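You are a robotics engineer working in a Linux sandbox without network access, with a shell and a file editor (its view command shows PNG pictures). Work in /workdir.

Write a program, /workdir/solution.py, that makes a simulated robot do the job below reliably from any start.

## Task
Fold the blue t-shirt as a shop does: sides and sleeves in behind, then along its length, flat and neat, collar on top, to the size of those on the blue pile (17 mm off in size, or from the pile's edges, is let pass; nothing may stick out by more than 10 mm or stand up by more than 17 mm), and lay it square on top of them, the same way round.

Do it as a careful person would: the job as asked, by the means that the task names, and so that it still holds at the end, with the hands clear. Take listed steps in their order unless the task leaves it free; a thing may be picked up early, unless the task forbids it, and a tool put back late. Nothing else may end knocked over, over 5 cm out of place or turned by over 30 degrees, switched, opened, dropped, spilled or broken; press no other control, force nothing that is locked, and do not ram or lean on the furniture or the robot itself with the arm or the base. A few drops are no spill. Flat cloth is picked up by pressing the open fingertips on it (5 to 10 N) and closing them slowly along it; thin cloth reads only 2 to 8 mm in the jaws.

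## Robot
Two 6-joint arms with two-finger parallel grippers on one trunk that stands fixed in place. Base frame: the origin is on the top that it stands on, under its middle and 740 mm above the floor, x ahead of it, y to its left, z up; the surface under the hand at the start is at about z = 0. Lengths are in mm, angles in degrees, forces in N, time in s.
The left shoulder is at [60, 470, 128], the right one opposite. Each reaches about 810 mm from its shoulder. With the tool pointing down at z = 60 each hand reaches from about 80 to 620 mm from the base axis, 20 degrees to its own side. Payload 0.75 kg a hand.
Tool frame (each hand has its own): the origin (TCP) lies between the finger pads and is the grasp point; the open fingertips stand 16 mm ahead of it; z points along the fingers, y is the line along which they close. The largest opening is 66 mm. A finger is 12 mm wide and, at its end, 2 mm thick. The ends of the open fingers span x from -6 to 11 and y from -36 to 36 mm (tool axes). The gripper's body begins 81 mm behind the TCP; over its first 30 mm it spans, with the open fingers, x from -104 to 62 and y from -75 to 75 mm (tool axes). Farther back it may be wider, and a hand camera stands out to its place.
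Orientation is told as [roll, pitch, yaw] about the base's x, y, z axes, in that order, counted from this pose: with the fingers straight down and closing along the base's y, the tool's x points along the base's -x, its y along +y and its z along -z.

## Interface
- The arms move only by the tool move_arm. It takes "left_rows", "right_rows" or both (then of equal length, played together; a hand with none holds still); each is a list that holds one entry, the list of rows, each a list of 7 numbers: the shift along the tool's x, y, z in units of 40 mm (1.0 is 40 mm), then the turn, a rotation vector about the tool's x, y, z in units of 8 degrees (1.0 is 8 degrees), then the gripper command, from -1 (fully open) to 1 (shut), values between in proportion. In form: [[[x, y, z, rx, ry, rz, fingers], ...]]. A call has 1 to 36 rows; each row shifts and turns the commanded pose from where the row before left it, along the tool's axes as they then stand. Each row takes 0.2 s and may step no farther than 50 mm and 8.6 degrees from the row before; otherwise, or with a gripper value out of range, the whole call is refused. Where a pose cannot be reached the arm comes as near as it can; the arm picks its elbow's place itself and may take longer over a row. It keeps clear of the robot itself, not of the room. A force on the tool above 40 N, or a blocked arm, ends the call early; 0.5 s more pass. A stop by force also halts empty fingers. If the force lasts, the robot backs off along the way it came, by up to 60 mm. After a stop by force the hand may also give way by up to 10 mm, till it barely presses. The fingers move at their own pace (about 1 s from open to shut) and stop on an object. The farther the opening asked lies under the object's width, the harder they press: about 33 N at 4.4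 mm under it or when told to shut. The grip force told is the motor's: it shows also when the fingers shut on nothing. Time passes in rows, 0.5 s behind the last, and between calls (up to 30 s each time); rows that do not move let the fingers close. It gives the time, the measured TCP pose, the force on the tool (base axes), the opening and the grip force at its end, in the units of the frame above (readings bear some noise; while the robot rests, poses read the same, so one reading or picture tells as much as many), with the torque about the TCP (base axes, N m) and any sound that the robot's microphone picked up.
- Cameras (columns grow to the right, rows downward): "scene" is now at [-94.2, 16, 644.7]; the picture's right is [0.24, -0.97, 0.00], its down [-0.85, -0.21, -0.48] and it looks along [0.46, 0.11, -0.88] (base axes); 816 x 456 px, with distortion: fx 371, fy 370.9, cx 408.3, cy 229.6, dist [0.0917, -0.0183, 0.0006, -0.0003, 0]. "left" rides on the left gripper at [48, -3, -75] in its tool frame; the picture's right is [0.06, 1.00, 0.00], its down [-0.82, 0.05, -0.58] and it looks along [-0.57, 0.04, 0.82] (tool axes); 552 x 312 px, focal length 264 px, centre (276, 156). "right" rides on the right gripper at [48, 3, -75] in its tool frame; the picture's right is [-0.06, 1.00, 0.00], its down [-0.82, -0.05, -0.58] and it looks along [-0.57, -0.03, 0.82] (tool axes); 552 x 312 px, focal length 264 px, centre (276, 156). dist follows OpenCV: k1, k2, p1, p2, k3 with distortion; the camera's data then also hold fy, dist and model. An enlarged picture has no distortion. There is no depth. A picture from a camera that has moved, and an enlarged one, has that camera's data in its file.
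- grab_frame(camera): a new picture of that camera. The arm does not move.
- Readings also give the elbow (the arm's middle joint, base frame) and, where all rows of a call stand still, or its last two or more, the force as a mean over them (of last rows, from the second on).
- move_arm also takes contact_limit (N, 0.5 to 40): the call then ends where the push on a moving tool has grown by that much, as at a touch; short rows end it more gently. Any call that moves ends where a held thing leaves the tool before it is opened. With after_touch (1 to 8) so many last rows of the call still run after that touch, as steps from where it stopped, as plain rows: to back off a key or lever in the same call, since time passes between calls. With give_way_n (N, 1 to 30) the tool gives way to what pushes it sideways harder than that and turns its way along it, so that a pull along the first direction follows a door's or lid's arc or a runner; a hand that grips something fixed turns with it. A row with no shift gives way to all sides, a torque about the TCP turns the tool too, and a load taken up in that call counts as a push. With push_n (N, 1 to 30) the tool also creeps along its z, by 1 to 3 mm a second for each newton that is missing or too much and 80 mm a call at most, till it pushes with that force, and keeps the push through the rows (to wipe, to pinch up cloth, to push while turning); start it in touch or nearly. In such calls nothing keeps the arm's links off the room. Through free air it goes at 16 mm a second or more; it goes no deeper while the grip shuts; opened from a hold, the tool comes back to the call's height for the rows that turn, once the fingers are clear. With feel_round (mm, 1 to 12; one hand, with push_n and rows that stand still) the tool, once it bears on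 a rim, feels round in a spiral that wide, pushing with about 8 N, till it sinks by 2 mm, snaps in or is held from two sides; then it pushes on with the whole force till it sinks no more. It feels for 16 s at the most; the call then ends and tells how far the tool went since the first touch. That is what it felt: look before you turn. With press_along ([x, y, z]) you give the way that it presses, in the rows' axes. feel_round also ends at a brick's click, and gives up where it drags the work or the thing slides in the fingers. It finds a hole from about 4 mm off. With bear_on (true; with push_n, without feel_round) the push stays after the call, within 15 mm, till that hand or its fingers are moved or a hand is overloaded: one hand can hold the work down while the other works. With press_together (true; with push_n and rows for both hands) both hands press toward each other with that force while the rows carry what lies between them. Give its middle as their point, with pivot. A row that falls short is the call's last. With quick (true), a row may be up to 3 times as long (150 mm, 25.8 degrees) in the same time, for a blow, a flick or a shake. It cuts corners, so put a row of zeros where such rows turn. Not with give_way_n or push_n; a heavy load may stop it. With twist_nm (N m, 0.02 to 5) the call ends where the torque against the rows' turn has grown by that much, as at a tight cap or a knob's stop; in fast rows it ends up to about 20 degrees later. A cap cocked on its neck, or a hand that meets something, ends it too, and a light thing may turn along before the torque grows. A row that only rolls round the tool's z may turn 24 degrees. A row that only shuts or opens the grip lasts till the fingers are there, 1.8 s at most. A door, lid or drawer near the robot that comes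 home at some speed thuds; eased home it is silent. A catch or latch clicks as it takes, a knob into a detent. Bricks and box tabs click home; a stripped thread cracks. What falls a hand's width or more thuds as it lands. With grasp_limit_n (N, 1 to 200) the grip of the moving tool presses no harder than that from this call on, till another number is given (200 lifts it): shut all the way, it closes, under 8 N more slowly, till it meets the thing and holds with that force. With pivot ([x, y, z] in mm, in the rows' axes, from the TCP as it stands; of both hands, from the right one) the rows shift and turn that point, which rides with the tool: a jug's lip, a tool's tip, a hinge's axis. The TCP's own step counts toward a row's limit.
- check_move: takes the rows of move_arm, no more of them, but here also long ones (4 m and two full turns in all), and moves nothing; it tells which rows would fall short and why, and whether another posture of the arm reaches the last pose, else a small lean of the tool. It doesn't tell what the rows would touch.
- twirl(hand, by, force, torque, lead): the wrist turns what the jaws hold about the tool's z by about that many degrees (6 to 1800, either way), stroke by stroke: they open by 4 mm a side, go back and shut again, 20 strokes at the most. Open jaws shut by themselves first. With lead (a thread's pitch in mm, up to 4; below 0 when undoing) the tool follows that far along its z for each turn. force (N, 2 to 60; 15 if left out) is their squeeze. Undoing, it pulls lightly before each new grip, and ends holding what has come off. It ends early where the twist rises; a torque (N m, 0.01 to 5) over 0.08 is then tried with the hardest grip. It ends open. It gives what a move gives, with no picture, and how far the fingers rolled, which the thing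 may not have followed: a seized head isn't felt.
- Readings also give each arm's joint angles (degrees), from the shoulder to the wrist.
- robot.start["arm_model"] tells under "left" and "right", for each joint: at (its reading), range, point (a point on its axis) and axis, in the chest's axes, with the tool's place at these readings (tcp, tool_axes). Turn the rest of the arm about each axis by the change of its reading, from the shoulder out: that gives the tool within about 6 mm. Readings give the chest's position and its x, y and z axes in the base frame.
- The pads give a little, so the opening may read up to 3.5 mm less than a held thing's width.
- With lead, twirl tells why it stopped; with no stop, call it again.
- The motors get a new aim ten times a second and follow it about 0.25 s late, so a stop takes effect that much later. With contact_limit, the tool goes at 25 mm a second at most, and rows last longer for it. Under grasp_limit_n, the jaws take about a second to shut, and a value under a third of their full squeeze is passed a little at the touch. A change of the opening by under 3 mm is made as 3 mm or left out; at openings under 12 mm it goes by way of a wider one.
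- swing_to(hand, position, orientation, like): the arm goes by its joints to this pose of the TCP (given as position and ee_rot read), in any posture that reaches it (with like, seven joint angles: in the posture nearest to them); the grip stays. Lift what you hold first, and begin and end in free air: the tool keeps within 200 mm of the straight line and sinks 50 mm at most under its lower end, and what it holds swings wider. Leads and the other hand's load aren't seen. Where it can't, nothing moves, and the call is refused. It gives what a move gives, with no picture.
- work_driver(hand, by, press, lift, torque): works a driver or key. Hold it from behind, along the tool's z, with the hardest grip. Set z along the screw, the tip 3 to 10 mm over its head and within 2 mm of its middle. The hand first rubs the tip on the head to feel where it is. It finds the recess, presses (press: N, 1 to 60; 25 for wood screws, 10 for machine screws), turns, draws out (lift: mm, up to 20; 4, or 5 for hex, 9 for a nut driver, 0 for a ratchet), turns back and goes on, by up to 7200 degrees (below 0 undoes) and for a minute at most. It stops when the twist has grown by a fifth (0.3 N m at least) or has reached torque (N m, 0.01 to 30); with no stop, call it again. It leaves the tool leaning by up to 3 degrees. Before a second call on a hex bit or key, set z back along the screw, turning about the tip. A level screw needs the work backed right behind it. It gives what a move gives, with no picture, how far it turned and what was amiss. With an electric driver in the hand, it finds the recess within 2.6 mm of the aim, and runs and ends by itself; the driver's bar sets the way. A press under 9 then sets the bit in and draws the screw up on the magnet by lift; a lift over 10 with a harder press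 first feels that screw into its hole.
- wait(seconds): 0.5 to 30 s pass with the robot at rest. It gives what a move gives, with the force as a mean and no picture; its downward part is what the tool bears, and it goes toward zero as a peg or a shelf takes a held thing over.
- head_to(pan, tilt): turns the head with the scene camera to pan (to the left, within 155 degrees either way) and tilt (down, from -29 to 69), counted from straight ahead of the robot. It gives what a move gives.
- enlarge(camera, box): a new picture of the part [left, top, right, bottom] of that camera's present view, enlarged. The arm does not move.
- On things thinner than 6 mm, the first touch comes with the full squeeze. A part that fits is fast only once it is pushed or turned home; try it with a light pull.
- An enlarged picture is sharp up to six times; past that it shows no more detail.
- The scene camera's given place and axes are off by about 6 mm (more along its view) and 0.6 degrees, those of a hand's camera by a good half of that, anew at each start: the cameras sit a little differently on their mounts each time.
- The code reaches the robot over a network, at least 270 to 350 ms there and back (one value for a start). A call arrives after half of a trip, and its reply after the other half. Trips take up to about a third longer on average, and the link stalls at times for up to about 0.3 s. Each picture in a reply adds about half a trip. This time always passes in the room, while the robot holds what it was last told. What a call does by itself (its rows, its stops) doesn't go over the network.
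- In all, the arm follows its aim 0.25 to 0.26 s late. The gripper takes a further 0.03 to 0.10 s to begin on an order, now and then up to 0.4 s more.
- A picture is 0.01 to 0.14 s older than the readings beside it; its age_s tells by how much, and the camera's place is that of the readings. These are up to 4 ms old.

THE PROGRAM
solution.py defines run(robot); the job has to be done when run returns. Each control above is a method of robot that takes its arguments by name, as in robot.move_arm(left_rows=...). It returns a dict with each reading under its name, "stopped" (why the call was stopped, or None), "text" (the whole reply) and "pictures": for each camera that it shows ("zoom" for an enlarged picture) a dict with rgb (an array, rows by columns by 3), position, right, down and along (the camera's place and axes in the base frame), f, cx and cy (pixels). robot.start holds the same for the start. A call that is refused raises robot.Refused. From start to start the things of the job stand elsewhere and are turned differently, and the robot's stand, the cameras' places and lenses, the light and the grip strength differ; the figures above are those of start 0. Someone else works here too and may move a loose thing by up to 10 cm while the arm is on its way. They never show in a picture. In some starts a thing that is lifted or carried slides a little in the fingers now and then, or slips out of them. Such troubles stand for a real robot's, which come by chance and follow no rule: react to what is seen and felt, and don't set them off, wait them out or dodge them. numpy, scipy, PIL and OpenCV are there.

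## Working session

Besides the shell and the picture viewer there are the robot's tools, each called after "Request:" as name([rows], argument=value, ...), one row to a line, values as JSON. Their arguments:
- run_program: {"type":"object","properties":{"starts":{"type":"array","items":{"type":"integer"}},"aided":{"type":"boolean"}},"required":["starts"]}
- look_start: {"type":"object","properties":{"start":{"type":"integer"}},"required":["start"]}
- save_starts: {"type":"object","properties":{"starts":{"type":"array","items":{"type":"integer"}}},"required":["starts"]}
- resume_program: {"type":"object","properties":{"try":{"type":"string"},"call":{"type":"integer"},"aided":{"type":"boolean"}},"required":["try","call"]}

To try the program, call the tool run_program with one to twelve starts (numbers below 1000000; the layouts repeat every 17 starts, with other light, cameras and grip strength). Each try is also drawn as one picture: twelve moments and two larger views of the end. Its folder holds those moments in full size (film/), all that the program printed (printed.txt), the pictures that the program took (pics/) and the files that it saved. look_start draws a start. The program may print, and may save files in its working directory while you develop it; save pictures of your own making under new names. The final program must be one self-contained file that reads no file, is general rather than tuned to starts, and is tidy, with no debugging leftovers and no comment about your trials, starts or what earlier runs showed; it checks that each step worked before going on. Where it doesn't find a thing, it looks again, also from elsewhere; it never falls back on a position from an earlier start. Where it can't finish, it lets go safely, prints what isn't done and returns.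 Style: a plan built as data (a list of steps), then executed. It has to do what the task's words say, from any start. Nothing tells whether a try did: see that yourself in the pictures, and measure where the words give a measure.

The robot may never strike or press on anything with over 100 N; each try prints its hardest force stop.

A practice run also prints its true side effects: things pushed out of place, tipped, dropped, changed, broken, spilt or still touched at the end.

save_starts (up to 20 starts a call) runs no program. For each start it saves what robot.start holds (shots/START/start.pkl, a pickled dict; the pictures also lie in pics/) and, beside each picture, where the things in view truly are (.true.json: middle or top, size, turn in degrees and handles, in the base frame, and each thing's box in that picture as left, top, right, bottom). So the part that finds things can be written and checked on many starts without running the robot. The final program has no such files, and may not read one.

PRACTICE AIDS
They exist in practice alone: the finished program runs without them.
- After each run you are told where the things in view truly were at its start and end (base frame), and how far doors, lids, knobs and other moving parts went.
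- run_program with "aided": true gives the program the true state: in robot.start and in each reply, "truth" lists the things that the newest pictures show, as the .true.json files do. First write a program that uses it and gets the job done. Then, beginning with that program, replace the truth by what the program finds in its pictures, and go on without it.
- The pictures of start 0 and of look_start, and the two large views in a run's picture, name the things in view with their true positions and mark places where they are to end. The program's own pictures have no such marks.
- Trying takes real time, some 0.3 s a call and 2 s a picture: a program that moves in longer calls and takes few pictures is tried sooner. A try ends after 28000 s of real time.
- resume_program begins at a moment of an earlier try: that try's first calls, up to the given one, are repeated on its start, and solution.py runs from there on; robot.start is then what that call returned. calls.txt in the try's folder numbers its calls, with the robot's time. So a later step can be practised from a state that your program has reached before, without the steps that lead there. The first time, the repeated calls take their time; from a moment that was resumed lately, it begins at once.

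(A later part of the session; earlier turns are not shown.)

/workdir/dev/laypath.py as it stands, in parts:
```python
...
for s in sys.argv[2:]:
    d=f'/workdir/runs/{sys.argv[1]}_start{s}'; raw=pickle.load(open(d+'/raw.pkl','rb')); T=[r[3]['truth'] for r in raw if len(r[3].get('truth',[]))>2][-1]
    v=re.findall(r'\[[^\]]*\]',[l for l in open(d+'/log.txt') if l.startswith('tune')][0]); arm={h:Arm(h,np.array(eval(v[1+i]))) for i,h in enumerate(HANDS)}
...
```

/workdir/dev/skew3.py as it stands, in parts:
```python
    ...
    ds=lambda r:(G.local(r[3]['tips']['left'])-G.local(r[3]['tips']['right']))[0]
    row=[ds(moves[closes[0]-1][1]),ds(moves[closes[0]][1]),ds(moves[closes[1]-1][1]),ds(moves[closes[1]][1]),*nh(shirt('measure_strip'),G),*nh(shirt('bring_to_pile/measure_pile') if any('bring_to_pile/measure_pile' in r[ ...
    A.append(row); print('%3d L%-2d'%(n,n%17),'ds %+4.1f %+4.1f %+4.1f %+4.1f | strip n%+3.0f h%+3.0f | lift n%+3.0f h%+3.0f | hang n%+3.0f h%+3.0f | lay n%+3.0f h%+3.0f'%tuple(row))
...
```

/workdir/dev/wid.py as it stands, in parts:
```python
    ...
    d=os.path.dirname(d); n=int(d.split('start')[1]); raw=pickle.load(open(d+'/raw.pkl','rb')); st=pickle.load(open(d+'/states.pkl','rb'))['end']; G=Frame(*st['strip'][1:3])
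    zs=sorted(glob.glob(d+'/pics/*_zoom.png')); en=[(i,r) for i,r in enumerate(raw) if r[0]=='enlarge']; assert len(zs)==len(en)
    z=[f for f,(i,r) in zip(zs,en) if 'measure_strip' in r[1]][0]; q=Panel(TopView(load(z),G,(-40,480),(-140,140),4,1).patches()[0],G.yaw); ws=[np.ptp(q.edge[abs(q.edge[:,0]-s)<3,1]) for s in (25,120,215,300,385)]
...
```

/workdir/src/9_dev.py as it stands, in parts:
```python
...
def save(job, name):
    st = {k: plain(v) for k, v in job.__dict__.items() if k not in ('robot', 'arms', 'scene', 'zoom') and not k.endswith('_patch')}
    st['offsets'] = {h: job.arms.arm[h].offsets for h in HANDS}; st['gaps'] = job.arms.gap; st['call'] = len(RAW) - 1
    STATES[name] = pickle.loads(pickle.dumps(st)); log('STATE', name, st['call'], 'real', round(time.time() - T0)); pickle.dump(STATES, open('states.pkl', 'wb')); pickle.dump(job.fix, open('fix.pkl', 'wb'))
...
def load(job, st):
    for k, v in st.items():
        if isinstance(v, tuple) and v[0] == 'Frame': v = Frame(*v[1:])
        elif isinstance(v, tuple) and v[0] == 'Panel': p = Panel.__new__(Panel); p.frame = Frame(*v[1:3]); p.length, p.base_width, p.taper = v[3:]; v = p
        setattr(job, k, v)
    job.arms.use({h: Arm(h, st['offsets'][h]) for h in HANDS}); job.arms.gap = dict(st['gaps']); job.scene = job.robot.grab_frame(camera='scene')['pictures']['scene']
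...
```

```bash
cd /workdir; cat src/3_arms.py src/9_dev.py; ls dev runs; cat dev/res.py dev/over.py dev/dry.py
```

```text
# ---------------------------------------------------------------- arms

HANDS = ('left', 'right')
SIDE = {'left': 1, 'right': -1}
DOWN = np.diag([-1.0, 1.0, -1.0])
FINGERTIP, WRIST_TO_TIP, UPPER_ARM, FOREARM = 16.0, 215.7, 305.9, 300.0
SHOULDER = {hand: np.array([60.0, 470.0 * SIDE[hand], 128.0]) for hand in HANDS}

Pose = namedtuple('Pose', 'tip axes')


def pointing(yaw, lean=0.0, sway=0.0):
    """Tool axes: fingers down, closing across yaw, leant to point along yaw, swayed to point to its left."""
    return about('z', yaw) @ about('x', sway) @ about('y', -lean) @ DOWN


def between(a, b, share):
    return Pose(a.tip + share * (b.tip - a.tip), a.axes @ rotation(share * turn_between(a.axes, b.axes)))


def shifted(pose, by):
    return Pose(pose.tip + by, pose.axes)


def raised(pose, height):
    return shifted(pose, height * UP)


def tool_directions():
    a, b = (grid.ravel() for grid in np.meshgrid(*[np.arange(-100, 100.1, 2.5)] * 2))
    tilt = np.hypot(a, b)
    scale = np.sin(np.radians(tilt)) / np.maximum(tilt, 1e-9)
    return np.c_[a * scale, b * scale, -np.cos(np.radians(tilt))][tilt <= 100]


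DIRECTIONS = tool_directions()


def arm_angles(wrist):
    """For wrists, counted from the shoulder: the arm's bearing, and the upper arm's and forearm's angles from upright."""
    x, y, z = wrist.T
    span = np.clip(np.linalg.norm(wrist, axis=-1), 60, 605)
    upper = np.arctan2(np.hypot(x, y), z) - np.arccos((UPPER_ARM ** 2 + span ** 2 - FOREARM ** 2) / (2 * UPPER_ARM * span))
    lower = upper + np.pi - np.arccos((UPPER_ARM ** 2 + FOREARM ** 2 - span ** 2) / (2 * UPPER_ARM * FOREARM))
    return np.arctan2(y, x), upper, lower


class Arm:
    """The geometry of one arm; offsets tells how far its joints truly stand off their readings."""

    def __init__(self, hand, offsets=np.zeros(6)):
        self.side, self.shoulder, self.offsets = SIDE[hand], SHOULDER[hand], offsets

    def joints(self, pose):
        swing, upper, lower = np.degrees(arm_angles(pose.tip - WRIST_TO_TIP * pose.axes[:, 2] - self.shoulder))
        wrist = (about('z', swing) @ about('y', lower)).T @ pose.axes
        roll, twist = bearing(wrist[:, 2]), bearing(wrist[2] * (-1, 1, 1))
        return np.array([swing, upper, lower - upper, roll, np.degrees(np.arccos(np.clip(wrist[2, 2], -1, 1))), twist])

    def forward(self, joints):
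        swing, upper, elbow, roll, bend, twist = joints
        first = about('z', swing) @ about('y', upper)
        second = first @ about('y', elbow)
        axes = second @ about('z', roll) @ about('y', bend) @ about('z', twist)
        return Pose(self.shoulder + UPPER_ARM * first[:, 2] + FOREARM * second[:, 2] + WRIST_TO_TIP * axes[:, 2], axes)

    def bent(self, pose, by):
        joints = self.joints(pose)
        before, after = self.forward(joints), self.forward(joints + by)
        return Pose(pose.tip + after.tip - before.tip, after.axes)

    def truly(self, read):
        return self.bent(read, self.offsets)

    def as_read(self, pose):
        return self.bent(pose, -self.offsets)

    def slack(self, tip, directions):
        """Room to spare, in mm, with the tool along each direction; below 0 the arm cannot get there."""
        wrist = tip - directions * WRIST_TO_TIP - self.shoulder
        out, stretch = np.hypot(wrist[:, 0], wrist[:, 1]), np.linalg.norm(wrist, axis=1)
        swing, upper, lower = arm_angles(wrist)
        forward = np.cos(swing) * directions[:, 0] + np.sin(swing) * directions[:, 1]
        bend = np.degrees(np.arccos(np.clip(np.sin(lower) * forward + np.cos(lower) * directions[:, 2], -1, 1)))
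        droop = np.degrees(np.arctan2(forward, directions[:, 2]) % (2 * np.pi) - lower)
        swing, upper = np.degrees(swing) - self.offsets[0], np.degrees(upper) - self.offsets[1]
        return np.min([595 - stretch, stretch - 170, out - 120, 3 * (120 - bend), 2 * (droop - 10), 5 * (79 - upper),
                       np.radians(74.5 + self.side * swing) * out], axis=0)

    def reaches(self, pose):
        return self.slack(pose.tip, pose.axes[None, :, 2])[0] >= 0

    def within_reach(self, pose):
        """The pose, leant no more than the arm needs to get there."""
        if self.reaches(pose):
            return pose
        direction = pose.axes[:, 2]
        best = DIRECTIONS[np.argmax(DIRECTIONS @ direction + 0.2 * np.minimum(self.slack(pose.tip, DIRECTIONS), 0))]
        axis = np.cross(direction, best)
        sine = max(np.linalg.norm(axis), 1e-9)
        return Pose(pose.tip, rotation(axis / sine * np.degrees(np.arctan2(sine, direction @ best))) @ pose.axes)

    def strain(self, pose):
        """By how many degrees the tool has to lean away from the pose; more where even that does not get it there."""
        best = self.within_reach(pose)
        short = max(0.0, -self.slack(best.tip, best.axes[None, :, 2])[0])
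        return float(np.linalg.norm(turn_between(pose.axes, best.axes)) + 2 * short)

    def pinch_pose(self, spot, yaw, lean):
        """A reachable pose near the wanted yaw and lean in which both fingertips touch down beside the spot."""
        options = [(turn, tilt) for turn in range(-45, 46, 3) for tilt in range(-36, 49, 3)]
        axes = np.array([pointing(yaw + turn, tilt) for turn, tilt in options])
        room = np.min([self.slack(spot + z * UP, axes[:, :, 2]) for z in (-12, 45)], axis=0) - 6
        cost = np.array([2 * abs(turn) + abs(tilt - lean) for turn, tilt in options]) - 20 * np.minimum(room, 0)
        best = np.argmin(cost)
        return Pose(spot - (2.5 + 5 * np.tanh(options[best][1] / 10)) * axes[best][:, 0], axes[best])


Sighting = namedtuple('Sighting', 'hand joints camera rays noise')


def sighting(hand, read, picture, outline, z):
    """The rays from a hand's camera to the cloth's edge near the outline, in the tool's axes; None if it shows little."""
    rays = picture.rays(cloth_edge(picture.rgb))
    rays /= np.linalg.norm(rays, axis=1, keepdims=True)
    rays = rays[rays[:, 2] < -0.4]
    span = (z - picture.position[2]) / rays[:, 2]
    near = np.flatnonzero(outline.distance(meet_plane(picture.position, rays, z)) < 25 + 0.12 * span)
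    if len(near) < 80:
        return None
    near = near[::len(near) // 150 + 1]
    return Sighting(hand, Arm(hand).joints(read), (picture.position - read.tip) @ read.axes, rays[near] @ read.axes,
                    0.5 + 0.003 * span[near] / -rays[near, 2])


def calibrate(sightings, outline, z):
    """Both arms with their joints' offsets, the frame in which the outline truly lies, and the share of rays that fit."""
    first = {'left': 3, 'right': 15}
    arm_spread = [1.5, 1, 1, 3, 2.5, 3] + [2.2] * 3 + [0.2] * 3

    def place(x):
        points = []
        for seen in sightings:
            offsets, mount = x[first[seen.hand]:][:12].reshape(2, 6)
            tip, axes = Arm(seen.hand).forward(seen.joints + offsets)
            points.append(meet_plane(tip + axes @ (seen.camera + mount[:3]), seen.rays @ (axes @ rotation(mount[3:])).T, z))
        return Frame(x[:2], x[2]).local(np.vstack(points))

    noise = np.concatenate([seen.noise for seen in sightings])
    x = outline.fit(place, [8, 8, 0.6] + 2 * arm_spread, noise, rounds=24, worth=15 * len(sightings))
    arms = {hand: Arm(hand, x[first[hand]:][:6]) for hand in HANDS}
    return arms, Frame(x[:2], x[2]), float(np.mean(outline.distance(place(x)) < 2.5 * noise))


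class Arms:
    """Moves the fingertips of both hands through true poses."""

    def __init__(self, robot):
        self.robot, self.reading = robot, robot.start
        self.gap = {hand: self.opening(hand) for hand in HANDS}
        self.use({hand: Arm(hand) for hand in HANDS})

    def use(self, arms):
        self.arm, self.aim = arms, {}
        self.take_stock(HANDS)

    def read(self, hand):
        roll, pitch, yaw = self.reading[hand + '_ee_rot']
        axes = about('z', yaw) @ about('y', pitch) @ about('x', roll) @ DOWN
        return Pose(np.array(self.reading[hand + '_position']) + FINGERTIP * axes[:, 2], axes)

    def pose(self, hand):
        return self.arm[hand].truly(self.read(hand))

    def opening(self, hand):
        return self.reading[hand + '_gripper_width']

    def take_stock(self, hands):
        """Counts the next moves from where the hands have come to rest."""
        for hand in hands:
            self.aim[hand] = self.pose(hand)

    def play(self, tracks, **how):
        """Runs equally long lists of (pose, gap), a row for each."""
        count = len(next(iter(tracks.values())))
        for first in range(0, count, 36):
            rows = {hand + '_rows': [[self.row(hand, *item) for item in track[first:first + 36]]]
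                    for hand, track in tracks.items()}
            self.reading = self.robot.move_arm(**rows, **how)
            stopped = self.reading['stopped']
            if stopped or 'out of reach' in self.reading['text']:
                self.take_stock(tracks)
                require(not stopped or 'left the tool' in stopped, stopped)
                return

    def row(self, hand, pose, gap):
        last, new = self.arm[hand].as_read(self.aim[hand]), self.arm[hand].as_read(pose)
        shift = last.axes.T @ (new.tip - last.tip - FINGERTIP * (new.axes[:, 2] - last.axes[:, 2]))
        self.aim[hand], self.gap[hand] = pose, gap
        return [*map(float, shift / 40), *map(float, turn_between(last.axes, new.axes) / 8), float(np.clip(1 - gap / 33, -1, 1))]

    def travel(self, paths, step=30.0, gap=None):
        """Takes the hands together through equally long lists of poses, leaning the tools where they must."""
        keys = {hand: [self.aim[hand]] for hand in paths}
        for hand, path in paths.items():
            for a, b in zip([self.aim[hand]] + path, path):
                keys[hand] += [self.arm[hand].within_reach(between(a, b, share)) for share in (0.25, 0.5, 0.75, 1.0)]
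        effort = np.max([[max(np.linalg.norm(b.tip - a.tip) / step, np.linalg.norm(turn_between(a.axes, b.axes)) / 7.5, 1e-4)
                          for a, b in zip(path, path[1:])] for path in keys.values()], axis=0)
        clock = np.r_[0, np.cumsum(effort)]
        marks = np.interp(np.linspace(0, clock[-1], int(np.ceil(clock[-1])) + 1)[1:], clock, np.arange(len(clock)))
        starts = np.minimum(marks.astype(int), len(effort) - 1)
        self.play({hand: [(between(path[i], path[i + 1], mark - i), self.gap[hand] if gap is None else gap)
                          for i, mark in zip(starts, marks)] for hand, path in keys.items()})

    def arrive(self, goals, within, tries=2):
        """Makes up for what the soft joints left short of the goals."""
        for _ in range(tries):
            self.take_stock(goals)
            off = {hand: [goal] for hand, goal in goals.items() if np.linalg.norm(goal.tip - self.aim[hand].tip) > within}
            if not off:
                return
            self.travel(off, 15)
        self.take_stock(goals)

    def follow(self, paths, step, within):
        self.travel(paths, step)
        self.arrive({hand: self.arm[hand].within_reach(path[-1]) for hand, path in paths.items()}, within)

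    def set_gap(self, hands, gap, grasp_limit_n=200):
        self.play({hand: [(self.aim[hand], gap)] for hand in hands}, grasp_limit_n=grasp_limit_n)


# ================================================================ DEV ONLY
import time, pickle, inspect as _ins, base64, zlib
LOG = open('log.txt', 'w'); RAW = []; T0 = time.time(); NOTE = []; _run = run
def log(*a): print(*a, file=LOG, flush=True)
def r1(a): return np.round(a, 1).tolist()
def where(): return '/'.join(f.function for f in _ins.stack(0)[::-1] if hasattr(Job, f.function) or f.function in ('arrive', 'overhead'))
class Spy:
    def __init__(self, robot): self.robot, self.start, self.Refused = robot, robot.start, robot.Refused; RAW.append(('start', '', {}, {k: v for k, v in robot.start.items() if k != 'pictures'}))
    def __getattr__(self, name):
        def call(**kw):
            r = getattr(self.robot, name)(**kw); RAW.append((name, where(), kw, {k: v for k, v in r.items() if k != 'pictures'}))
            if name == 'move_arm':
                a = JOB[0].arms; old = a.reading; a.reading = r; log(f"{len(RAW)-1} {where()} t={r['time_s']}" + (f" STOP {r['stopped']}" if r['stopped'] else ''))
                for h in HANDS:
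                    if h + '_rows' in kw: log(f"   {h[0]} aim={r1(a.aim[h].tip)} lag={r1(a.pose(h).tip-a.aim[h].tip)} F={r[h+'_contact_force']} w={r[h+'_gripper_width']} r={r[h+'_ee_rot']}")
                RAW[-1][3]['tips'] = {h: a.pose(h).tip for h in HANDS}; a.reading = old
                for l in r['text'].split('\n'):
                    if any(k in l for k in ('reach', 'sound', 'left the', 'slip')): log('   !!', l)
            return r
        return call
JOB = []
def plain(v):
    if isinstance(v, Frame): return ('Frame', v.origin, v.yaw)
    if isinstance(v, Panel): return ('Panel', v.frame.origin, v.frame.yaw, v.length, v.base_width, v.taper)
    return v
def save(job, name):
    st = {k: plain(v) for k, v in job.__dict__.items() if k not in ('robot', 'arms', 'scene', 'zoom') and not k.endswith('_patch')}
    st['offsets'] = {h: job.arms.arm[h].offsets for h in HANDS}; st['gaps'] = job.arms.gap; st['call'] = len(RAW) - 1
    STATES[name] = pickle.loads(pickle.dumps(st)); log('STATE', name, st['call'], 'real', round(time.time() - T0)); pickle.dump(STATES, open('states.pkl', 'wb')); pickle.dump(job.fix, open('fix.pkl', 'wb'))
STATES = {}
def load(job, st):
    for k, v in st.items():
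        if isinstance(v, tuple) and v[0] == 'Frame': v = Frame(*v[1:])
        elif isinstance(v, tuple) and v[0] == 'Panel': p = Panel.__new__(Panel); p.frame = Frame(*v[1:3]); p.length, p.base_width, p.taper = v[3:]; v = p
        setattr(job, k, v)
    job.arms.use({h: Arm(h, st['offsets'][h]) for h in HANDS}); job.arms.gap = dict(st['gaps']); job.scene = job.robot.grab_frame(camera='scene')['pictures']['scene']
def overhead(j, name='over.pkl'):
    a, C = j.arms, j.pile; axes = pointing(bearing(C.origin - SHOULDER['right']) - 105, -40); spot = C.at(0, 0, 470) - axes @ (48, 0, -91)
    a.travel({'right': [Pose(C.at(40, 0, 260), pointing(C.yaw + 60)), Pose(spot, axes)]}, 45, 66)
    d = j.robot.grab_frame(camera='right')['pictures']['right']; read, true = a.read('right'), a.pose('right'); R = true.axes @ read.axes.T
    pickle.dump(dict(d, position=true.tip + R @ (np.array(d['position']) - read.tip), **{k: R @ np.array(d[k]) for k in ('right', 'down', 'along')}), open(name, 'wb'))
    j.park(['right']); j.robot.grab_frame(camera='scene')
_init = Job.__init__
def init(self, robot):
    _init(self, robot); JOB.append(self)
    if RESUME: load(self, pickle.loads(base64.b64decode(RESUME[1])))
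Job.__init__ = init
def watched(step):
    def action(job):
        save(job, step.action.__name__); step.action(job)
    return action
_release = Worker.release
def release(self, hands, *a):
    if 'lay_down' in where(): self.look(self.pile, (-170, 230), (-170, 170), 55)
    _release(self, hands, *a)
Worker.release = release
_pat = Job.pat
RESUME = None
def run(robot):
    global PLAN
    try:
        if RESUME: PLAN = PLAN[[s.action.__name__ for s in PLAN].index(RESUME[0]):]
        wrapped = {s.action: watched(s) for s in PLAN}; PLAN = [Step(s.goal, wrapped[s.action], wrapped.get(s.restart)) for s in PLAN]
        _run(Spy(robot)); j = JOB[0]
        if j.pile is not None and len(PLAN) > 1: save(j, 'end'); overhead(j)
    finally: pickle.dump(RAW, open('raw.pkl', 'wb'))
dev:
at.py
cal.py
cal2.py
cal3.py
capture.py
carry.py
devi.py
dry.py
ends.py
exp18.py
exp20.py
exp21.py
exp3.py
exp5.py
exp6.py
exp7.py
exp8.py
exp9.py
gap.py
hmap.py
laypath.py
lib0.py
lib1.py
lib2.py
over.py
own.py
pick.py
pinches.py
probe.py
prof.py
res.py
see.py
sheet.py
sides.py
skew.py
skew2.py
skew3.py
src_v21
src_v6
stage.py
stuck.py
tilts.py
tops.py
track.py
truth.py
tv.py
tv2.py
vis.py
where.py
wid.py
widths.py

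runs:
002_start0
003_start0
003_start1
003_start4
004_start16
005_start0
005_start1
005_start11
005_start13
005_start5
005_start8
006_start1
006_start11
006_start15
006_start16
006_start3
006_start4
006_start7
006_start8
007_start1
007_start10
007_start2
007_start4
007_start6
007_start7
007_start8
007_start9
008_start1
008_start10
008_start11
008_start12
008_start15
008_start2
008_start4
008_start5
008_start6
008_start7
008_start8
008_start9
009_start0
009_start1
009_start10
009_start14
009_start16
009_start2
009_start3
009_start4
009_start5
009_start7
009_start8
009_start9
010_start0
010_start10
010_start14
010_start4
010_start5
010_start9
011_start0
011_start1
011_start10
011_start11
011_start12
011_start13
011_start14
011_start15
011_start16
011_start3
011_start4
011_start5
012_start0
012_start1
012_start10
012_start11
012_start13
012_start2
012_start3
012_start4
012_start6
012_start7
012_start8
012_start9
013_start6
014_start0
014_start1
014_start10
014_start11
014_start15
014_start2
014_start3
014_start4
014_start5
014_start6
014_start7
014_start9
015_start4
016_start4
017_start17
017_start18
017_start19
017_start20
017_start21
017_start22
017_start23
017_start24
017_start25
017_start26
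017_start27
017_start30
018_start35
018_start36
018_start37
018_start38
018_start39
018_start40
018_start41
018_start42
018_start43
018_start44
018_start47
018_start49
019_start45
019_start46
019_start48
019_start50
019_start51
019_start52
019_start53
019_start55
019_start56
019_start58
019_start59
019_start66
020_start60
020_start61
020_start62
020_start63
020_start64
020_start65
020_start67
020_start68
020_start69
020_start70
020_start72
020_start74
021_start71
021_start73
021_start75
021_start77
021_start80
021_start82
021_start83
021_start84
021_start85
021_start86
021_start87
021_start89
022_start89
023_start12
023_start16
023_start3
023_start5
024_start102
024_start103
024_start104
024_start105
024_start107
024_start110
024_start111
024_start113
024_start115
024_start116
024_start117
024_start118
025_start118
026_start118
027_start118
028_start118
029_start114
029_start119
029_start120
029_start122
029_start123
029_start125
029_start126
029_start129
029_start131
029_start132
029_start133
029_start135
"""res.py run... : true end state in the pile's frame, with the stages of the lay"""
import sys,pickle,glob,os,numpy as np
exec(open('/workdir/src/1_geometry.py').read()); exec(open('/workdir/src/2_vision.py').read())
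A=[]
for run in sys.argv[1:]:
  for d in sorted(glob.glob(f'/workdir/runs/{run}*/over.pkl'),key=lambda d:int(d.split('start')[1].split('/')[0])):
    d=os.path.dirname(d); n=int(d.split('start')[1]); raw=pickle.load(open(d+'/raw.pkl','rb')); T=[r[3]['truth'] for r in raw if len(r[3].get('truth',[]))>2][-1]; st=pickle.load(open(d+'/states.pkl','rb'))['end']
    P=max([t for t in T if t['name'].startswith('folded')],key=lambda t:t['centre'][2]); F=Frame(P['centre'],P['yaw']+90); S=[t for t in T if t['name']=='blue t-shirt'][0]
    V=Frame(st['pile'][1],F.yaw); p=TopView(Picture(pickle.load(open(d+'/over.pkl','rb'))),V,(-200,160),(-150,150),58,1).patches()[0]; e=V.local(p.edge)
    s0=np.median(e[(abs(e[:,1])<50)&(e[:,0]<0),0]); cut=[e[abs(e[:,0]-s0-s)<2,1] for s in (20,105,185)]
    k=F.local(np.array(S['corners'])); stages=[]; m=None
    for name,tag,kw,r in raw:
        if name=='move_arm': m=r
        t=[t for t in r.get('truth',[]) if t['name']=='blue t-shirt']
        if name=='enlarge' and t and (('bring' in tag and 'has_moved' in tag) or 'lay_down' in tag or 'inspect' in tag):
            stages.append(('%+4d/%-3d'%(F.local(m['tips']['right'])[0],m['tips']['right'][2]-42) if 'lay_down' in tag else '')+' n%+4d%+3d'%tuple(F.local(np.array(t[0]['neck']))))
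    row=np.r_[s0,e[:,0].max(),[v for c in cut for v in (c.max(),c.min())],F.local(np.array(S['centre'])),S['top_z']]; A.append(row)
    fmt='near%+4.0f far%+4.0f | %+4.0f%+4.0f |%+4.0f%+4.0f |%+4.0f%+4.0f | c%+3.0f%+3.0f top %2.0f'
    print('%3d L%-2d'%(n,n%17),fmt%tuple(row),'|',' |'.join(stages))
print('   mean',fmt%tuple(np.mean(A,0))); print('    std',fmt%tuple(np.std(A,0)))
"""over.py run starts... : the overhead picture in the true pile frame"""
import sys,pickle,os,numpy as np,cv2
from PIL import Image
exec(open('/workdir/src/1_geometry.py').read()); exec(open('/workdir/src/2_vision.py').read())
ims=[]; c=float(os.environ.get('CELL',1.05)); cols=int(os.environ.get('COLS',6))
import glob
for s in sys.argv[2:] or sorted((d.split('start')[1].split('/')[0] for d in glob.glob(f'/workdir/runs/{sys.argv[1]}_start*/over.pkl')),key=int):
    run,s=s.split(':') if ':' in s else (sys.argv[1],s); d=f'/workdir/runs/{run}_start{s}'; raw=pickle.load(open(d+'/raw.pkl','rb')); T=[r[3]['truth'] for r in raw if len(r[3].get('truth',[]))>2][-1]
    P=max([t for t in T if t['name'].startswith('folded')],key=lambda t:t['centre'][2]); F=Frame(P['centre'],P['yaw']+90); G=F; st=pickle.load(open(d+'/states.pkl','rb'))['end']['pile']; V=Frame(st[1],F.yaw); S=[t for t in T if t['name']=='blue t-shirt'][0]
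    for name in os.environ.get('PICS','over').split(','):
        im=TopView(Picture(pickle.load(open(f'{d}/{name}.pkl','rb'))),V,(-150,150),(-140,140),float(os.environ.get('Z',58)),c).rgb.copy()
        px=lambda s_,t_:(int((t_+140)/c),int((s_+150)/c))
        cv2.rectangle(im,px(-114.5,-94.5),px(114.5,94.5),(255,255,0),1)
        for k,col in(('corners',(0,255,0)),('own_corners',(255,0,255))):
            for p in S[k]: cv2.circle(im,px(*F.local(np.array(p))),2,col,-1)
        im=im[::-1,::-1].copy(); cv2.putText(im,f"{s} L{int(s)%17} top {S['top_z']:.0f}",(4,16),0,.55,(255,255,255),2); ims.append(im)
while len(ims)%cols: ims.append(ims[0]*0)
Image.fromarray(np.vstack([np.hstack(ims[i:i+cols]) for i in range(0,len(ims),cols)])).save('/tmp/t.png')
"""kinematic dry run of solution.py with painted pictures: rows are checked and followed exactly"""
import sys,os,pickle,json,numpy as np,importlib.util,cv2,traceback
os.chdir('/tmp')
sp=importlib.util.spec_from_file_location('sol','/workdir/solution.py'); S=importlib.util.module_from_spec(sp); sp.loader.exec_module(S)
from scipy.spatial.transform import Rotation as Rot
R0=np.diag([-1.,1,-1]); SH={'left':np.array([60,470,128.]),'right':np.array([60,-470,128.])}
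PILE=[(136,-213,18),(253,-287,-2),(182,-240,7),(108,-236,-4),(192,-231,1),(168,-257,-24),(214,-211,-16),(250,-201,8),(169,-247,-2),(201,-236,-23),(212,-159,14),(134,-231,-8),(263,-305,-24),(160,-218,18),(90,-190,0),(246,-283,27),(72,-223,18)]
def ik(h,C,R):
    w=C-R[:,2]*199.7-SH[h]; r=np.hypot(w[0],w[1]); d=np.hypot(r,w[2]); a1=np.degrees(np.arctan2(w[1],w[0])); dd=min(d,605.8)
    up=np.degrees(np.arctan2(r,w[2])-np.arccos((305.9**2+dd*dd-9e4)/(2*305.9*dd))); bend=180-np.degrees(np.arccos((305.9**2+9e4-dd*dd)/(2*305.9*300)))
    F=Rot.from_euler('ZY',[a1,up+bend],degrees=True).as_matrix(); a5,a6,a7=Rot.from_matrix(F.T@R).as_euler('ZYZ',degrees=True)
    return np.array([a1,up-11.3,bend+11.3,a5,a6,a7,d])
def rect(L,W): return np.array([(0,W/2),(L-12,W/2),(L,50),(L-12,0),(L,-50),(L-12,-W/2),(0,-W/2)])
class Robot:
    class Refused(Exception): pass
    def __init__(s,i):
        s.start=pickle.load(open(f'/workdir/shots/{i}/start.pkl','rb')); tr=json.load(open(f'/workdir/shots/{i}/pics/000_scene.true.json'))['things']
        sh=[t for t in tr if t['name']=='blue t-shirt'][0]; oc=np.array(sh['own_corners'])[:,:2]; hem=(oc[0]+oc[1])/2
        s.shirt=(S.Frame(hem,S.bearing(np.array(sh['neck'][:2])-hem)),S.SHIRT,277); s.pile=(S.Frame(PILE[i][:2],PILE[i][2]).moved(-112),rect(224,181),60)
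        s.C={h:np.array(s.start[h+'_position']) for h in SH}; s.R={h:Rot.from_euler('xyz',s.start[h+'_ee_rot'],degrees=True).as_matrix()@R0 for h in SH}; s.w={h:66 for h in SH}; s.t=0; s.q={}; s.stage=0
        s.cam=dict(position=[-94.,16,645],right=[0,-1,0],down=[-np.sin(np.radians(64)),0,-np.cos(np.radians(64))],along=[np.cos(np.radians(64)),0,-np.sin(np.radians(64))],f=371.,cx=408.,cy=228.)
    def paint(s,cam,size):
        u,v=np.meshgrid(np.arange(size[0]),np.arange(size[1])); d=((u-cam['cx'])/cam['f'])[...,None]*np.array(cam['right'])+((v-cam['cy'])/cam['f'])[...,None]*np.array(cam['down'])+np.array(cam['along'])
        im=np.zeros((size[1],size[0],3),np.uint8); im[:]=(150,75,55)
        for (fr,poly,pc),z in ((s.pile,32),(s.shirt,[2,4,50,50][min(s.stage,3)])):
            tex=np.zeros((700,700),np.uint8); cv2.fillPoly(tex,[np.int32(poly+(100,350))],1); cv2.circle(tex,(100+pc+10,350),30,2,-1); cv2.rectangle(tex,(100+pc+30,340),(100+pc+70,360),2,-1); cv2.rectangle(tex,(100+pc-58,290),(100+pc-44,410),2,-1)
            p=np.array(cam['position']); P=p+d*((z-p[2])/np.minimum(d[...,2:],-1e-3)); m=cv2.remap(tex,(fr.local(P)+(100,350)).astype('f4'),None,cv2.INTER_NEAREST)
            im[m==1]=(55,95,130); im[m==2]=(215,205,170)
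        return dict(cam,rgb=im)
    def grab_frame(s,camera):
        r=s.reply()
        if camera=='scene': r['pictures']={'scene':s.paint(s.cam,(816,456))}; return r
        R=s.R[camera]; cam=dict(position=s.C[camera]+R@[48,0,-75],right=R@[0,1,0],down=R@[-.82,0,-.572],along=R@[-.572,0,.82],f=264.,cx=276.,cy=156.)
        r['pictures']={camera:s.paint(cam,(552,312))}; return r
    def enlarge(s,camera,box):
        k=min(816/(box[2]-box[0]),453/(box[3]-box[1])); r=s.reply()
        cam=dict(s.cam,f=371*k,cx=408+(408-(box[0]+box[2])/2)*k,cy=226+(228-(box[1]+box[3])/2)*k); r['pictures']={'zoom':s.paint(cam,(816,453))}; return r
    def reply(s):
        r=dict(s.start); r['text']=''; r['time_s']=round(s.t,1); r['stopped']=None
        for h in SH:
            r[h+'_position']=s.C[h].round(1).tolist(); r[h+'_ee_rot']=Rot.from_matrix(s.R[h]@R0).as_euler('xyz',degrees=True).round(1).tolist(); r[h+'_gripper_width']=max(s.w[h],[3.5,6,9,9][min(s.stage,3)])
            r[h+'_contact_force']=[0,0,14 if (s.C[h]+16*s.R[h][:,2])[2]<6 else 3]; r[h+'_joint angles']=ik(h,s.C[h],s.R[h]).round().tolist()
        return r
    def move_arm(s,**kw):
        was=s.w['left']
        for h in SH:
            for n,row in enumerate(kw.get(h+'_rows',[[]])[0]):
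                assert np.linalg.norm(row[:3])*40<=50.01 and np.linalg.norm(row[3:6])*8<=8.6,(h,row)
                s.C[h]=s.C[h]+s.R[h]@row[:3]*40; s.R[h]=s.R[h]@Rot.from_rotvec(np.array(row[3:6])*8,degrees=True).as_matrix(); s.w[h]=33*(1-row[6])
                q=ik(h,s.C[h],s.R[h])
                if q[6]>604 or abs(q[0])>76.8 or q[1]>70 or q[4]>125 or q[4]<8 or abs(q[5])>173 or (h in s.q and abs(q-s.q[h])[3:6].max()>40): print('   DRY WARN',getattr(S,'TAG',''),h,n,s.C[h].round(),q.round())
                s.q[h]=q
        if s.stage==0 and s.w['left']<1 and s.C['left'][2]>100: s.lifted=True
        if s.stage==0 and s.__dict__.get('lifted'): s.shirt=(S.Frame((122,12+86),0),rect(443,170),277)
        if was<1 and s.w['left']>1:
            s.stage+=1; L,R=s.C['left'],s.C['right']
            if s.stage==1: s.shirt=(S.Frame(R,S.bearing(L-R)).moved(-22,78),rect(443,176),277)
            else: s.shirt=(S.Frame((L+R)/2,S.bearing(L-R)-90).moved(-32),rect(231,183),62) if s.stage==2 else s.shirt
        s.t+=.85+.2*max(len(kw.get(h+'_rows',[[]])[0]) for h in SH); return s.reply()
    def __getattr__(s,n): return lambda **kw: s.reply()
for i in sys.argv[1:]:
    print('=====',i)
    try: S.run(Robot(int(i)))
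    except Exception: traceback.print_exc(limit=-3)
```

```bash
cd /workdir; python3 dev/res.py 024 029; ls runs/029_start135 runs/029_start135/pics; cat runs/029_start135/printed.txt runs/029_start114/printed.txt; python3 dev/over.py 029
```

```text
102 L0  near-100 far+130 |  +92 -82 | +87 -93 | +89-106 | c -0 -4 top 73 |  n+130 +3 |  -5/71  n+125+11 | -55/20  n+110-20 | n+114-19
103 L1  near-115 far+114 |  +82 -87 | +92 -84 | +99 -88 | c -7 +4 top 70 |  n+137 -9 | -43/20  n+104+10 | -45/19  n+104 +7 | n+104 +8
104 L2  near-114 far+117 |  +82 -92 | +83 -96 | +86 -98 | c -6 -2 top 69 |  n+118-10 | -38/20  n +98-10 | -38/19  n +97-12 | n+104-11
105 L3  near-103 far+121 |  +79 -81 | +84 -89 | +83 -99 | c +0 -4 top 72 |  n+164+17 | -18/43  n+124 +9 | -47/18  n+112-15 | n+114-16
107 L5  near-108 far+123 |  +82 -86 | +83 -94 | +84-101 | c -9 -3 top 72 |  n+117 -4 | -45/21  n+102-12 | -45/19  n+101-16 | n+104-15
110 L8  near-110 far+113 |  +74 -80 | +82 -86 | +84 -90 | c -8 +1 top 75 |  n+146 +5 | -40/18  n +94 +6 | -40/18  n +94 +4 | n +98 +3
111 L9  near-110 far+116 |  +78 -85 | +84 -90 | +83 -93 | c -4 +0 top 75 |  n+178 +4 | -44/21  n +99+13 | -43/18  n +96+11 | n+105 +6
113 L11 near-101 far+128 |  +79 -85 | +82 -88 | +88 -92 | c -3 +3 top 73 |  n+141+15 | -56/20  n+102+19 | -56/19  n+102+17 | n+108+11
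115 L13 near-106 far+117 |  +75 -84 | +84 -87 | +89 -88 | c +8 +3 top 71 |  n+140 +7 |  -6/54  n+123 +8 | -40/20  n+116 -4 | n+118 -1
116 L14 near-103 far+125 |  +88 -84 | +85 -91 | +92 -95 | c +9 +0 top 73 |  n+128+10 | -14/54  n+117+14 | -51/20  n+112 -1 | n+117 -4
117 L15 near-105 far+119 |  +91 -82 | +86 -90 | +86 -99 | c -5 +0 top 72 |  n+163 -7 | -38/20  n+106 +0 | -40/20  n+103 +1 | n+103 -3
118 L16 near-104 far+127 |  +79 -84 | +85 -99 | +85-114 | c +9 -8 top 78 |  n+128 +9 | +76/108 n+130 +4 | -46/18  n+116-38 | n+117-41
114 L12 near-109 far+115 |  +89 -76 | +97 -79 |+104 -83 | c-11 +5 top 68 |  n+139 +7 | -54/21  n+100 +7 | -55/20  n+100 +6 | n+102 +7
119 L0  near-116 far+121 |  +89 -83 | +91 -87 |+101 -91 | c-13 +2 top 72 |  n+131+10 | -49/26  n+113+11 | -58/21  n+106 +5 | n+105 +3
120 L1  near-118 far+115 |  +82 -81 | +84 -84 | +87 -87 | c-16 +4 top 72 |  n+123+11 | -49/21  n +99+12 | -52/20  n +97 +9 | n +99 +9
122 L3  near-110 far+115 |  +83 -89 | +90 -87 | +95 -88 | c-10 +0 top 71 |  n+125 +9 | -51/20  n +98+10 | -52/19  n +99 +7 | n+103 +6
123 L4  near-116 far+115 |  +90 -93 | +86 -94 | +89-100 | c-15 -1 top 69 |  n+120 -5 | -47/20  n+101 +3 | -49/19  n+100 +1 | n+101 +0
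125 L6  near-113 far+122 |  +81 -83 | +96 -86 |+107 -91 | c-10 +7 top 68 |  n+116+16 | -59/20  n +92+33 | -59/18  n +91+33 | n +94+28
126 L7  near-111 far+122 |  +96 -86 | +95 -89 | +97 -98 | c -9 +5 top 68 |  n+127 -5 | -50/21  n+101 +5 | -50/19  n+102 +2 | n+106 +0
129 L10 near-104 far+122 |  +95 -84 |+100 -94 |+101-100 | c -4 -0 top 72 |  n+132 +2 | -54/20  n+111 -5 | -54/20  n+110 -3 | n+108 -5
131 L12 near-110 far+116 |  +86 -87 | +86 -96 | +85-108 | c-13 -3 top 71 |  n+145 +9 | -57/19  n+100 -4 | -57/19  n+100 -5 | n+101 -5
132 L13 near-112 far+120 |  +79 -82 | +94 -83 | +99 -89 | c -8 +2 top 70 |  n+131+26 | -47/19  n+101+25 | -47/20  n +97+29 | n+102+28
133 L14 near-122 far+113 |  +89 -80 | +86 -89 | +87 -98 | c-16 +3 top 68 |  n+148 +5 | -50/23  n+104 +2 | -55/21  n+104 +0 | n +97 -9
135 L16 near-119 far+116 |  +82 -83 | +86 -99 | +89-103 | c-13 -8 top 71 |  n+115+17 | +38/107 n+119+21 | -45/20  n+104-25 | n +95-36
   mean near-110 far+119 |  +84 -84 | +88 -90 | +91 -96 | c -7 +0 top 71
    std near  +6 far  +5 |   +6  +4 |  +5  +5 |  +7  +7 | c +7 +4 top  2
runs/029_start135:
calls.txt
film
film.png
fix.pkl
log.txt
over.pkl
pics
printed.txt
raw.pkl
solution.py
states.pkl

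runs/029_start135/pics:
000_left.json
000_left.png
000_right.json
000_right.png
000_scene.json
000_scene.png
003_scene.json
003_scene.png
004_zoom.json
004_zoom.png
005_zoom.json
005_zoom.png
007_left.json
007_left.png
010_left.json
010_left.png
012_left.json
012_left.png
015_left.json
015_left.png
017_left.json
017_left.png
020_left.json
020_left.png
022_left.json
022_left.png
025_left.json
025_left.png
029_right.json
029_right.png
031_right.json
031_right.png
034_right.json
034_right.png
036_right.json
036_right.png
039_right.json
039_right.png
041_right.json
041_right.png
044_right.json
044_right.png
046_right.json
046_right.png
049_zoom.json
049_zoom.png
050_zoom.json
050_zoom.png
051_zoom.json
051_zoom.png
055_zoom.json
055_zoom.png
072_zoom.json
072_zoom.png
085_zoom.json
085_zoom.png
086_zoom.json
086_zoom.png
088_zoom.json
088_zoom.png
108_zoom.json
108_zoom.png
113_zoom.json
113_zoom.png
118_zoom.json
118_zoom.png
125_zoom.json
125_zoom.png
130_scene.json
130_scene.png
138_scene.json
138_scene.png
147_scene.json
147_scene.png
148_zoom.json
148_zoom.png
150_right.json
150_right.png
152_scene.json
152_scene.png
PILE [74.4, -222.7] 19 19 40
top 80.0 74.0 71.0
PILE [257.2, -307.1] -24 134 40
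PILE [263.5, -292.8] -11 58 24
PILE [267.0, -278.6] 0 25 10
top 77.0 71.0 68.0
```

View /tmp/t.png

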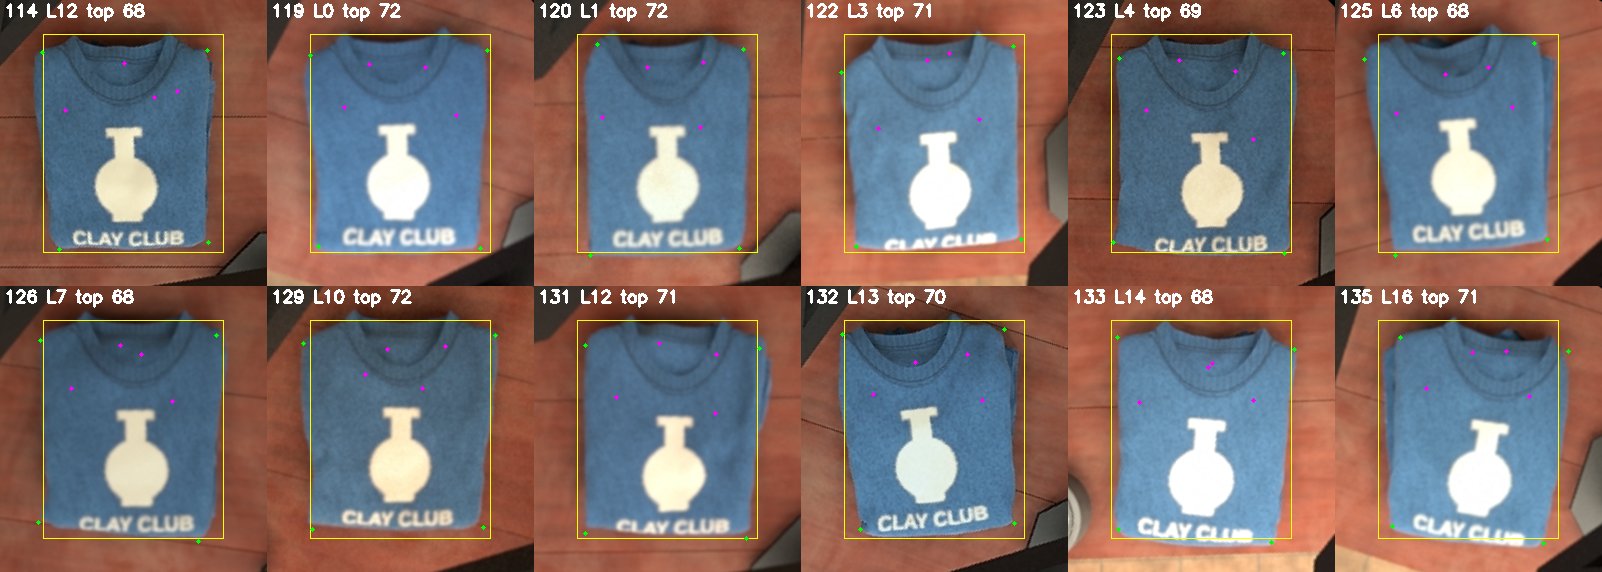

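```bash
cd /workdir; cat > dev/held.py <<'EOF'
"""held.py run which starts: zoom pictures in lay_down"""
import sys,pickle,glob,numpy as np,cv2
from PIL import Image
ims=[]
for s in sys.argv[3:]:
    d=f'/workdir/runs/{sys.argv[1]}_start{s}'; raw=pickle.load(open(d+'/raw.pkl','rb'))
    ks=[i for i,r in enumerate(raw) if r[0]=='enlarge' and ('lay_down' in r[1] or 'bring_to_pile/has_moved' in r[1] or 'inspect' in r[1])]
    for w in sys.argv[2].split(','):
        k=ks[int(w)]; im=cv2.resize(np.array(Image.open(f'{d}/pics/{k:03d}_zoom.png').convert('RGB')),(544,302)); cv2.putText(im,f'{s} {k}',(4,16),0,.55,(255,255,255),2); ims.append(im)
cols=3
while len(ims)%cols: ims.append(ims[0]*0)
Image.fromarray(np.vstack([np.hstack(ims[i:i+cols]) for i in range(0,len(ims),cols)])).save('/tmp/t.png')
EOF
python3 dev/held.py 029 1 114 119 120 122 123 125 126 129 131 132 133 135
```

```text
Traceback (most recent call last):
  File "/workdir/dev/held.py", line 9, in <module>
    k=ks[int(w)]; im=cv2.resize(np.array(Image.open(f'{d}/pics/{k:03d}_zoom.png').convert('RGB')),(544,302)); cv2.putText(im,f'{s} {k}',(4,16),0,.55,(255,255,255),2); ims.append(im)
                                         ~~~~~~~~~~^^^^^^^^^^^^^^^^^^^^^^^^^^^^^^
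FileNotFoundError: [Errno 2] No such file or directory: '/workdir/runs/029_start114/pics/115_zoom.png'
```

View /tmp/t.png

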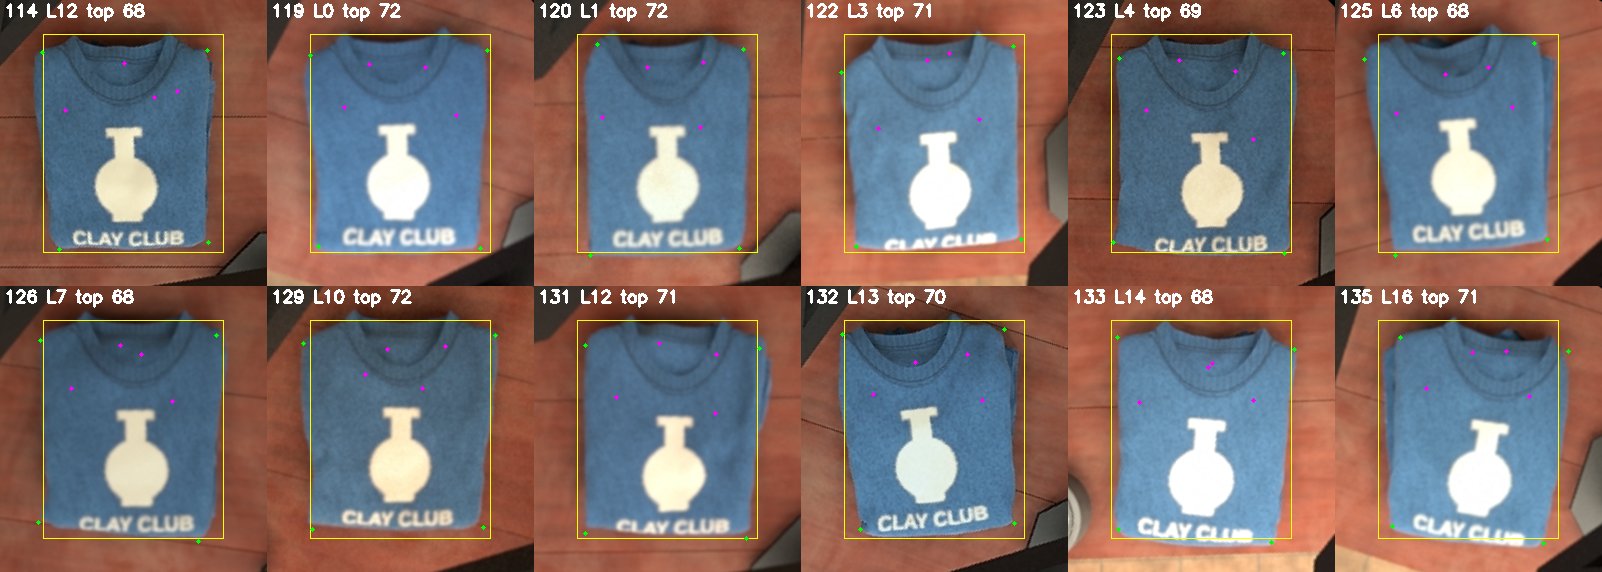

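```bash
cd /workdir; ls runs/029_start114/pics | grep zoom.png | tr '\n' ' '; python3 - <<'EOF'
import pickle
raw=pickle.load(open('/workdir/runs/029_start114/raw.pkl','rb'))
print([(i,r[1].split('/')[-2:]) for i,r in enumerate(raw) if r[0]=='enlarge'])
EOF
tail -5 runs/029_start114/calls.txt | cut -c1-200
```

```text
004_zoom.png 005_zoom.png 049_zoom.png 050_zoom.png 051_zoom.png 055_zoom.png 074_zoom.png 086_zoom.png 097_zoom.png 108_zoom.png 109_zoom.png 112_zoom.png 132_zoom.png 137_zoom.png 142_zoom.png 148_zoom.png 171_zoom.png [(4, ['find', 'look']), (5, ['find', 'look']), (40, ['has_moved', 'look']), (41, ['find', 'look']), (42, ['find', 'look']), (45, ['has_moved', 'look']), (59, ['far_fold', 'look']), (69, ['find', 'look']), (78, ['find', 'look']), (87, ['find', 'look']), (88, ['find', 'look']), (90, ['has_moved', 'look']), (107, ['find', 'look']), (111, ['has_moved', 'look']), (115, ['release', 'look']), (121, ['release', 'look']), (139, ['inspect', 'look'])]
139 288.6 s enlarge
140 293.9 s move_arm
141 294.2 s grab_frame
142 299.4 s move_arm
143 299.8 s grab_frame
```

```bash
cd /workdir; cat > dev/held.py <<'EOF'
"""held.py run which starts: zoom pictures in lay_down"""
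import sys,pickle,glob,numpy as np,cv2
from PIL import Image
ims=[]
for s in sys.argv[3:]:
    d=f'/workdir/runs/{sys.argv[1]}_start{s}'; raw=pickle.load(open(d+'/raw.pkl','rb'))
    Z=list(zip([r[1] for r in raw if r[0]=='enlarge'],sorted(glob.glob(d+'/pics/*_zoom.png'))))
    ks=[f for w,f in Z if ('lay_down' in w or 'bring_to_pile/has_moved' in w or 'inspect' in w)]
    for w in sys.argv[2].split(','):
        k=ks[int(w)]; im=cv2.resize(np.array(Image.open(k).convert('RGB')),(544,302)); cv2.putText(im,f'{s} {k[-12:-9]}',(4,16),0,.55,(255,255,255),2); ims.append(im)
cols=3
while len(ims)%cols: ims.append(ims[0]*0)
Image.fromarray(np.vstack([np.hstack(ims[i:i+cols]) for i in range(0,len(ims),cols)])).save('/tmp/t.png')
EOF
python3 dev/held.py 029 1 114 119 120 122 123 125 126 129 131 132 133 135
```

```text
(no output)
```

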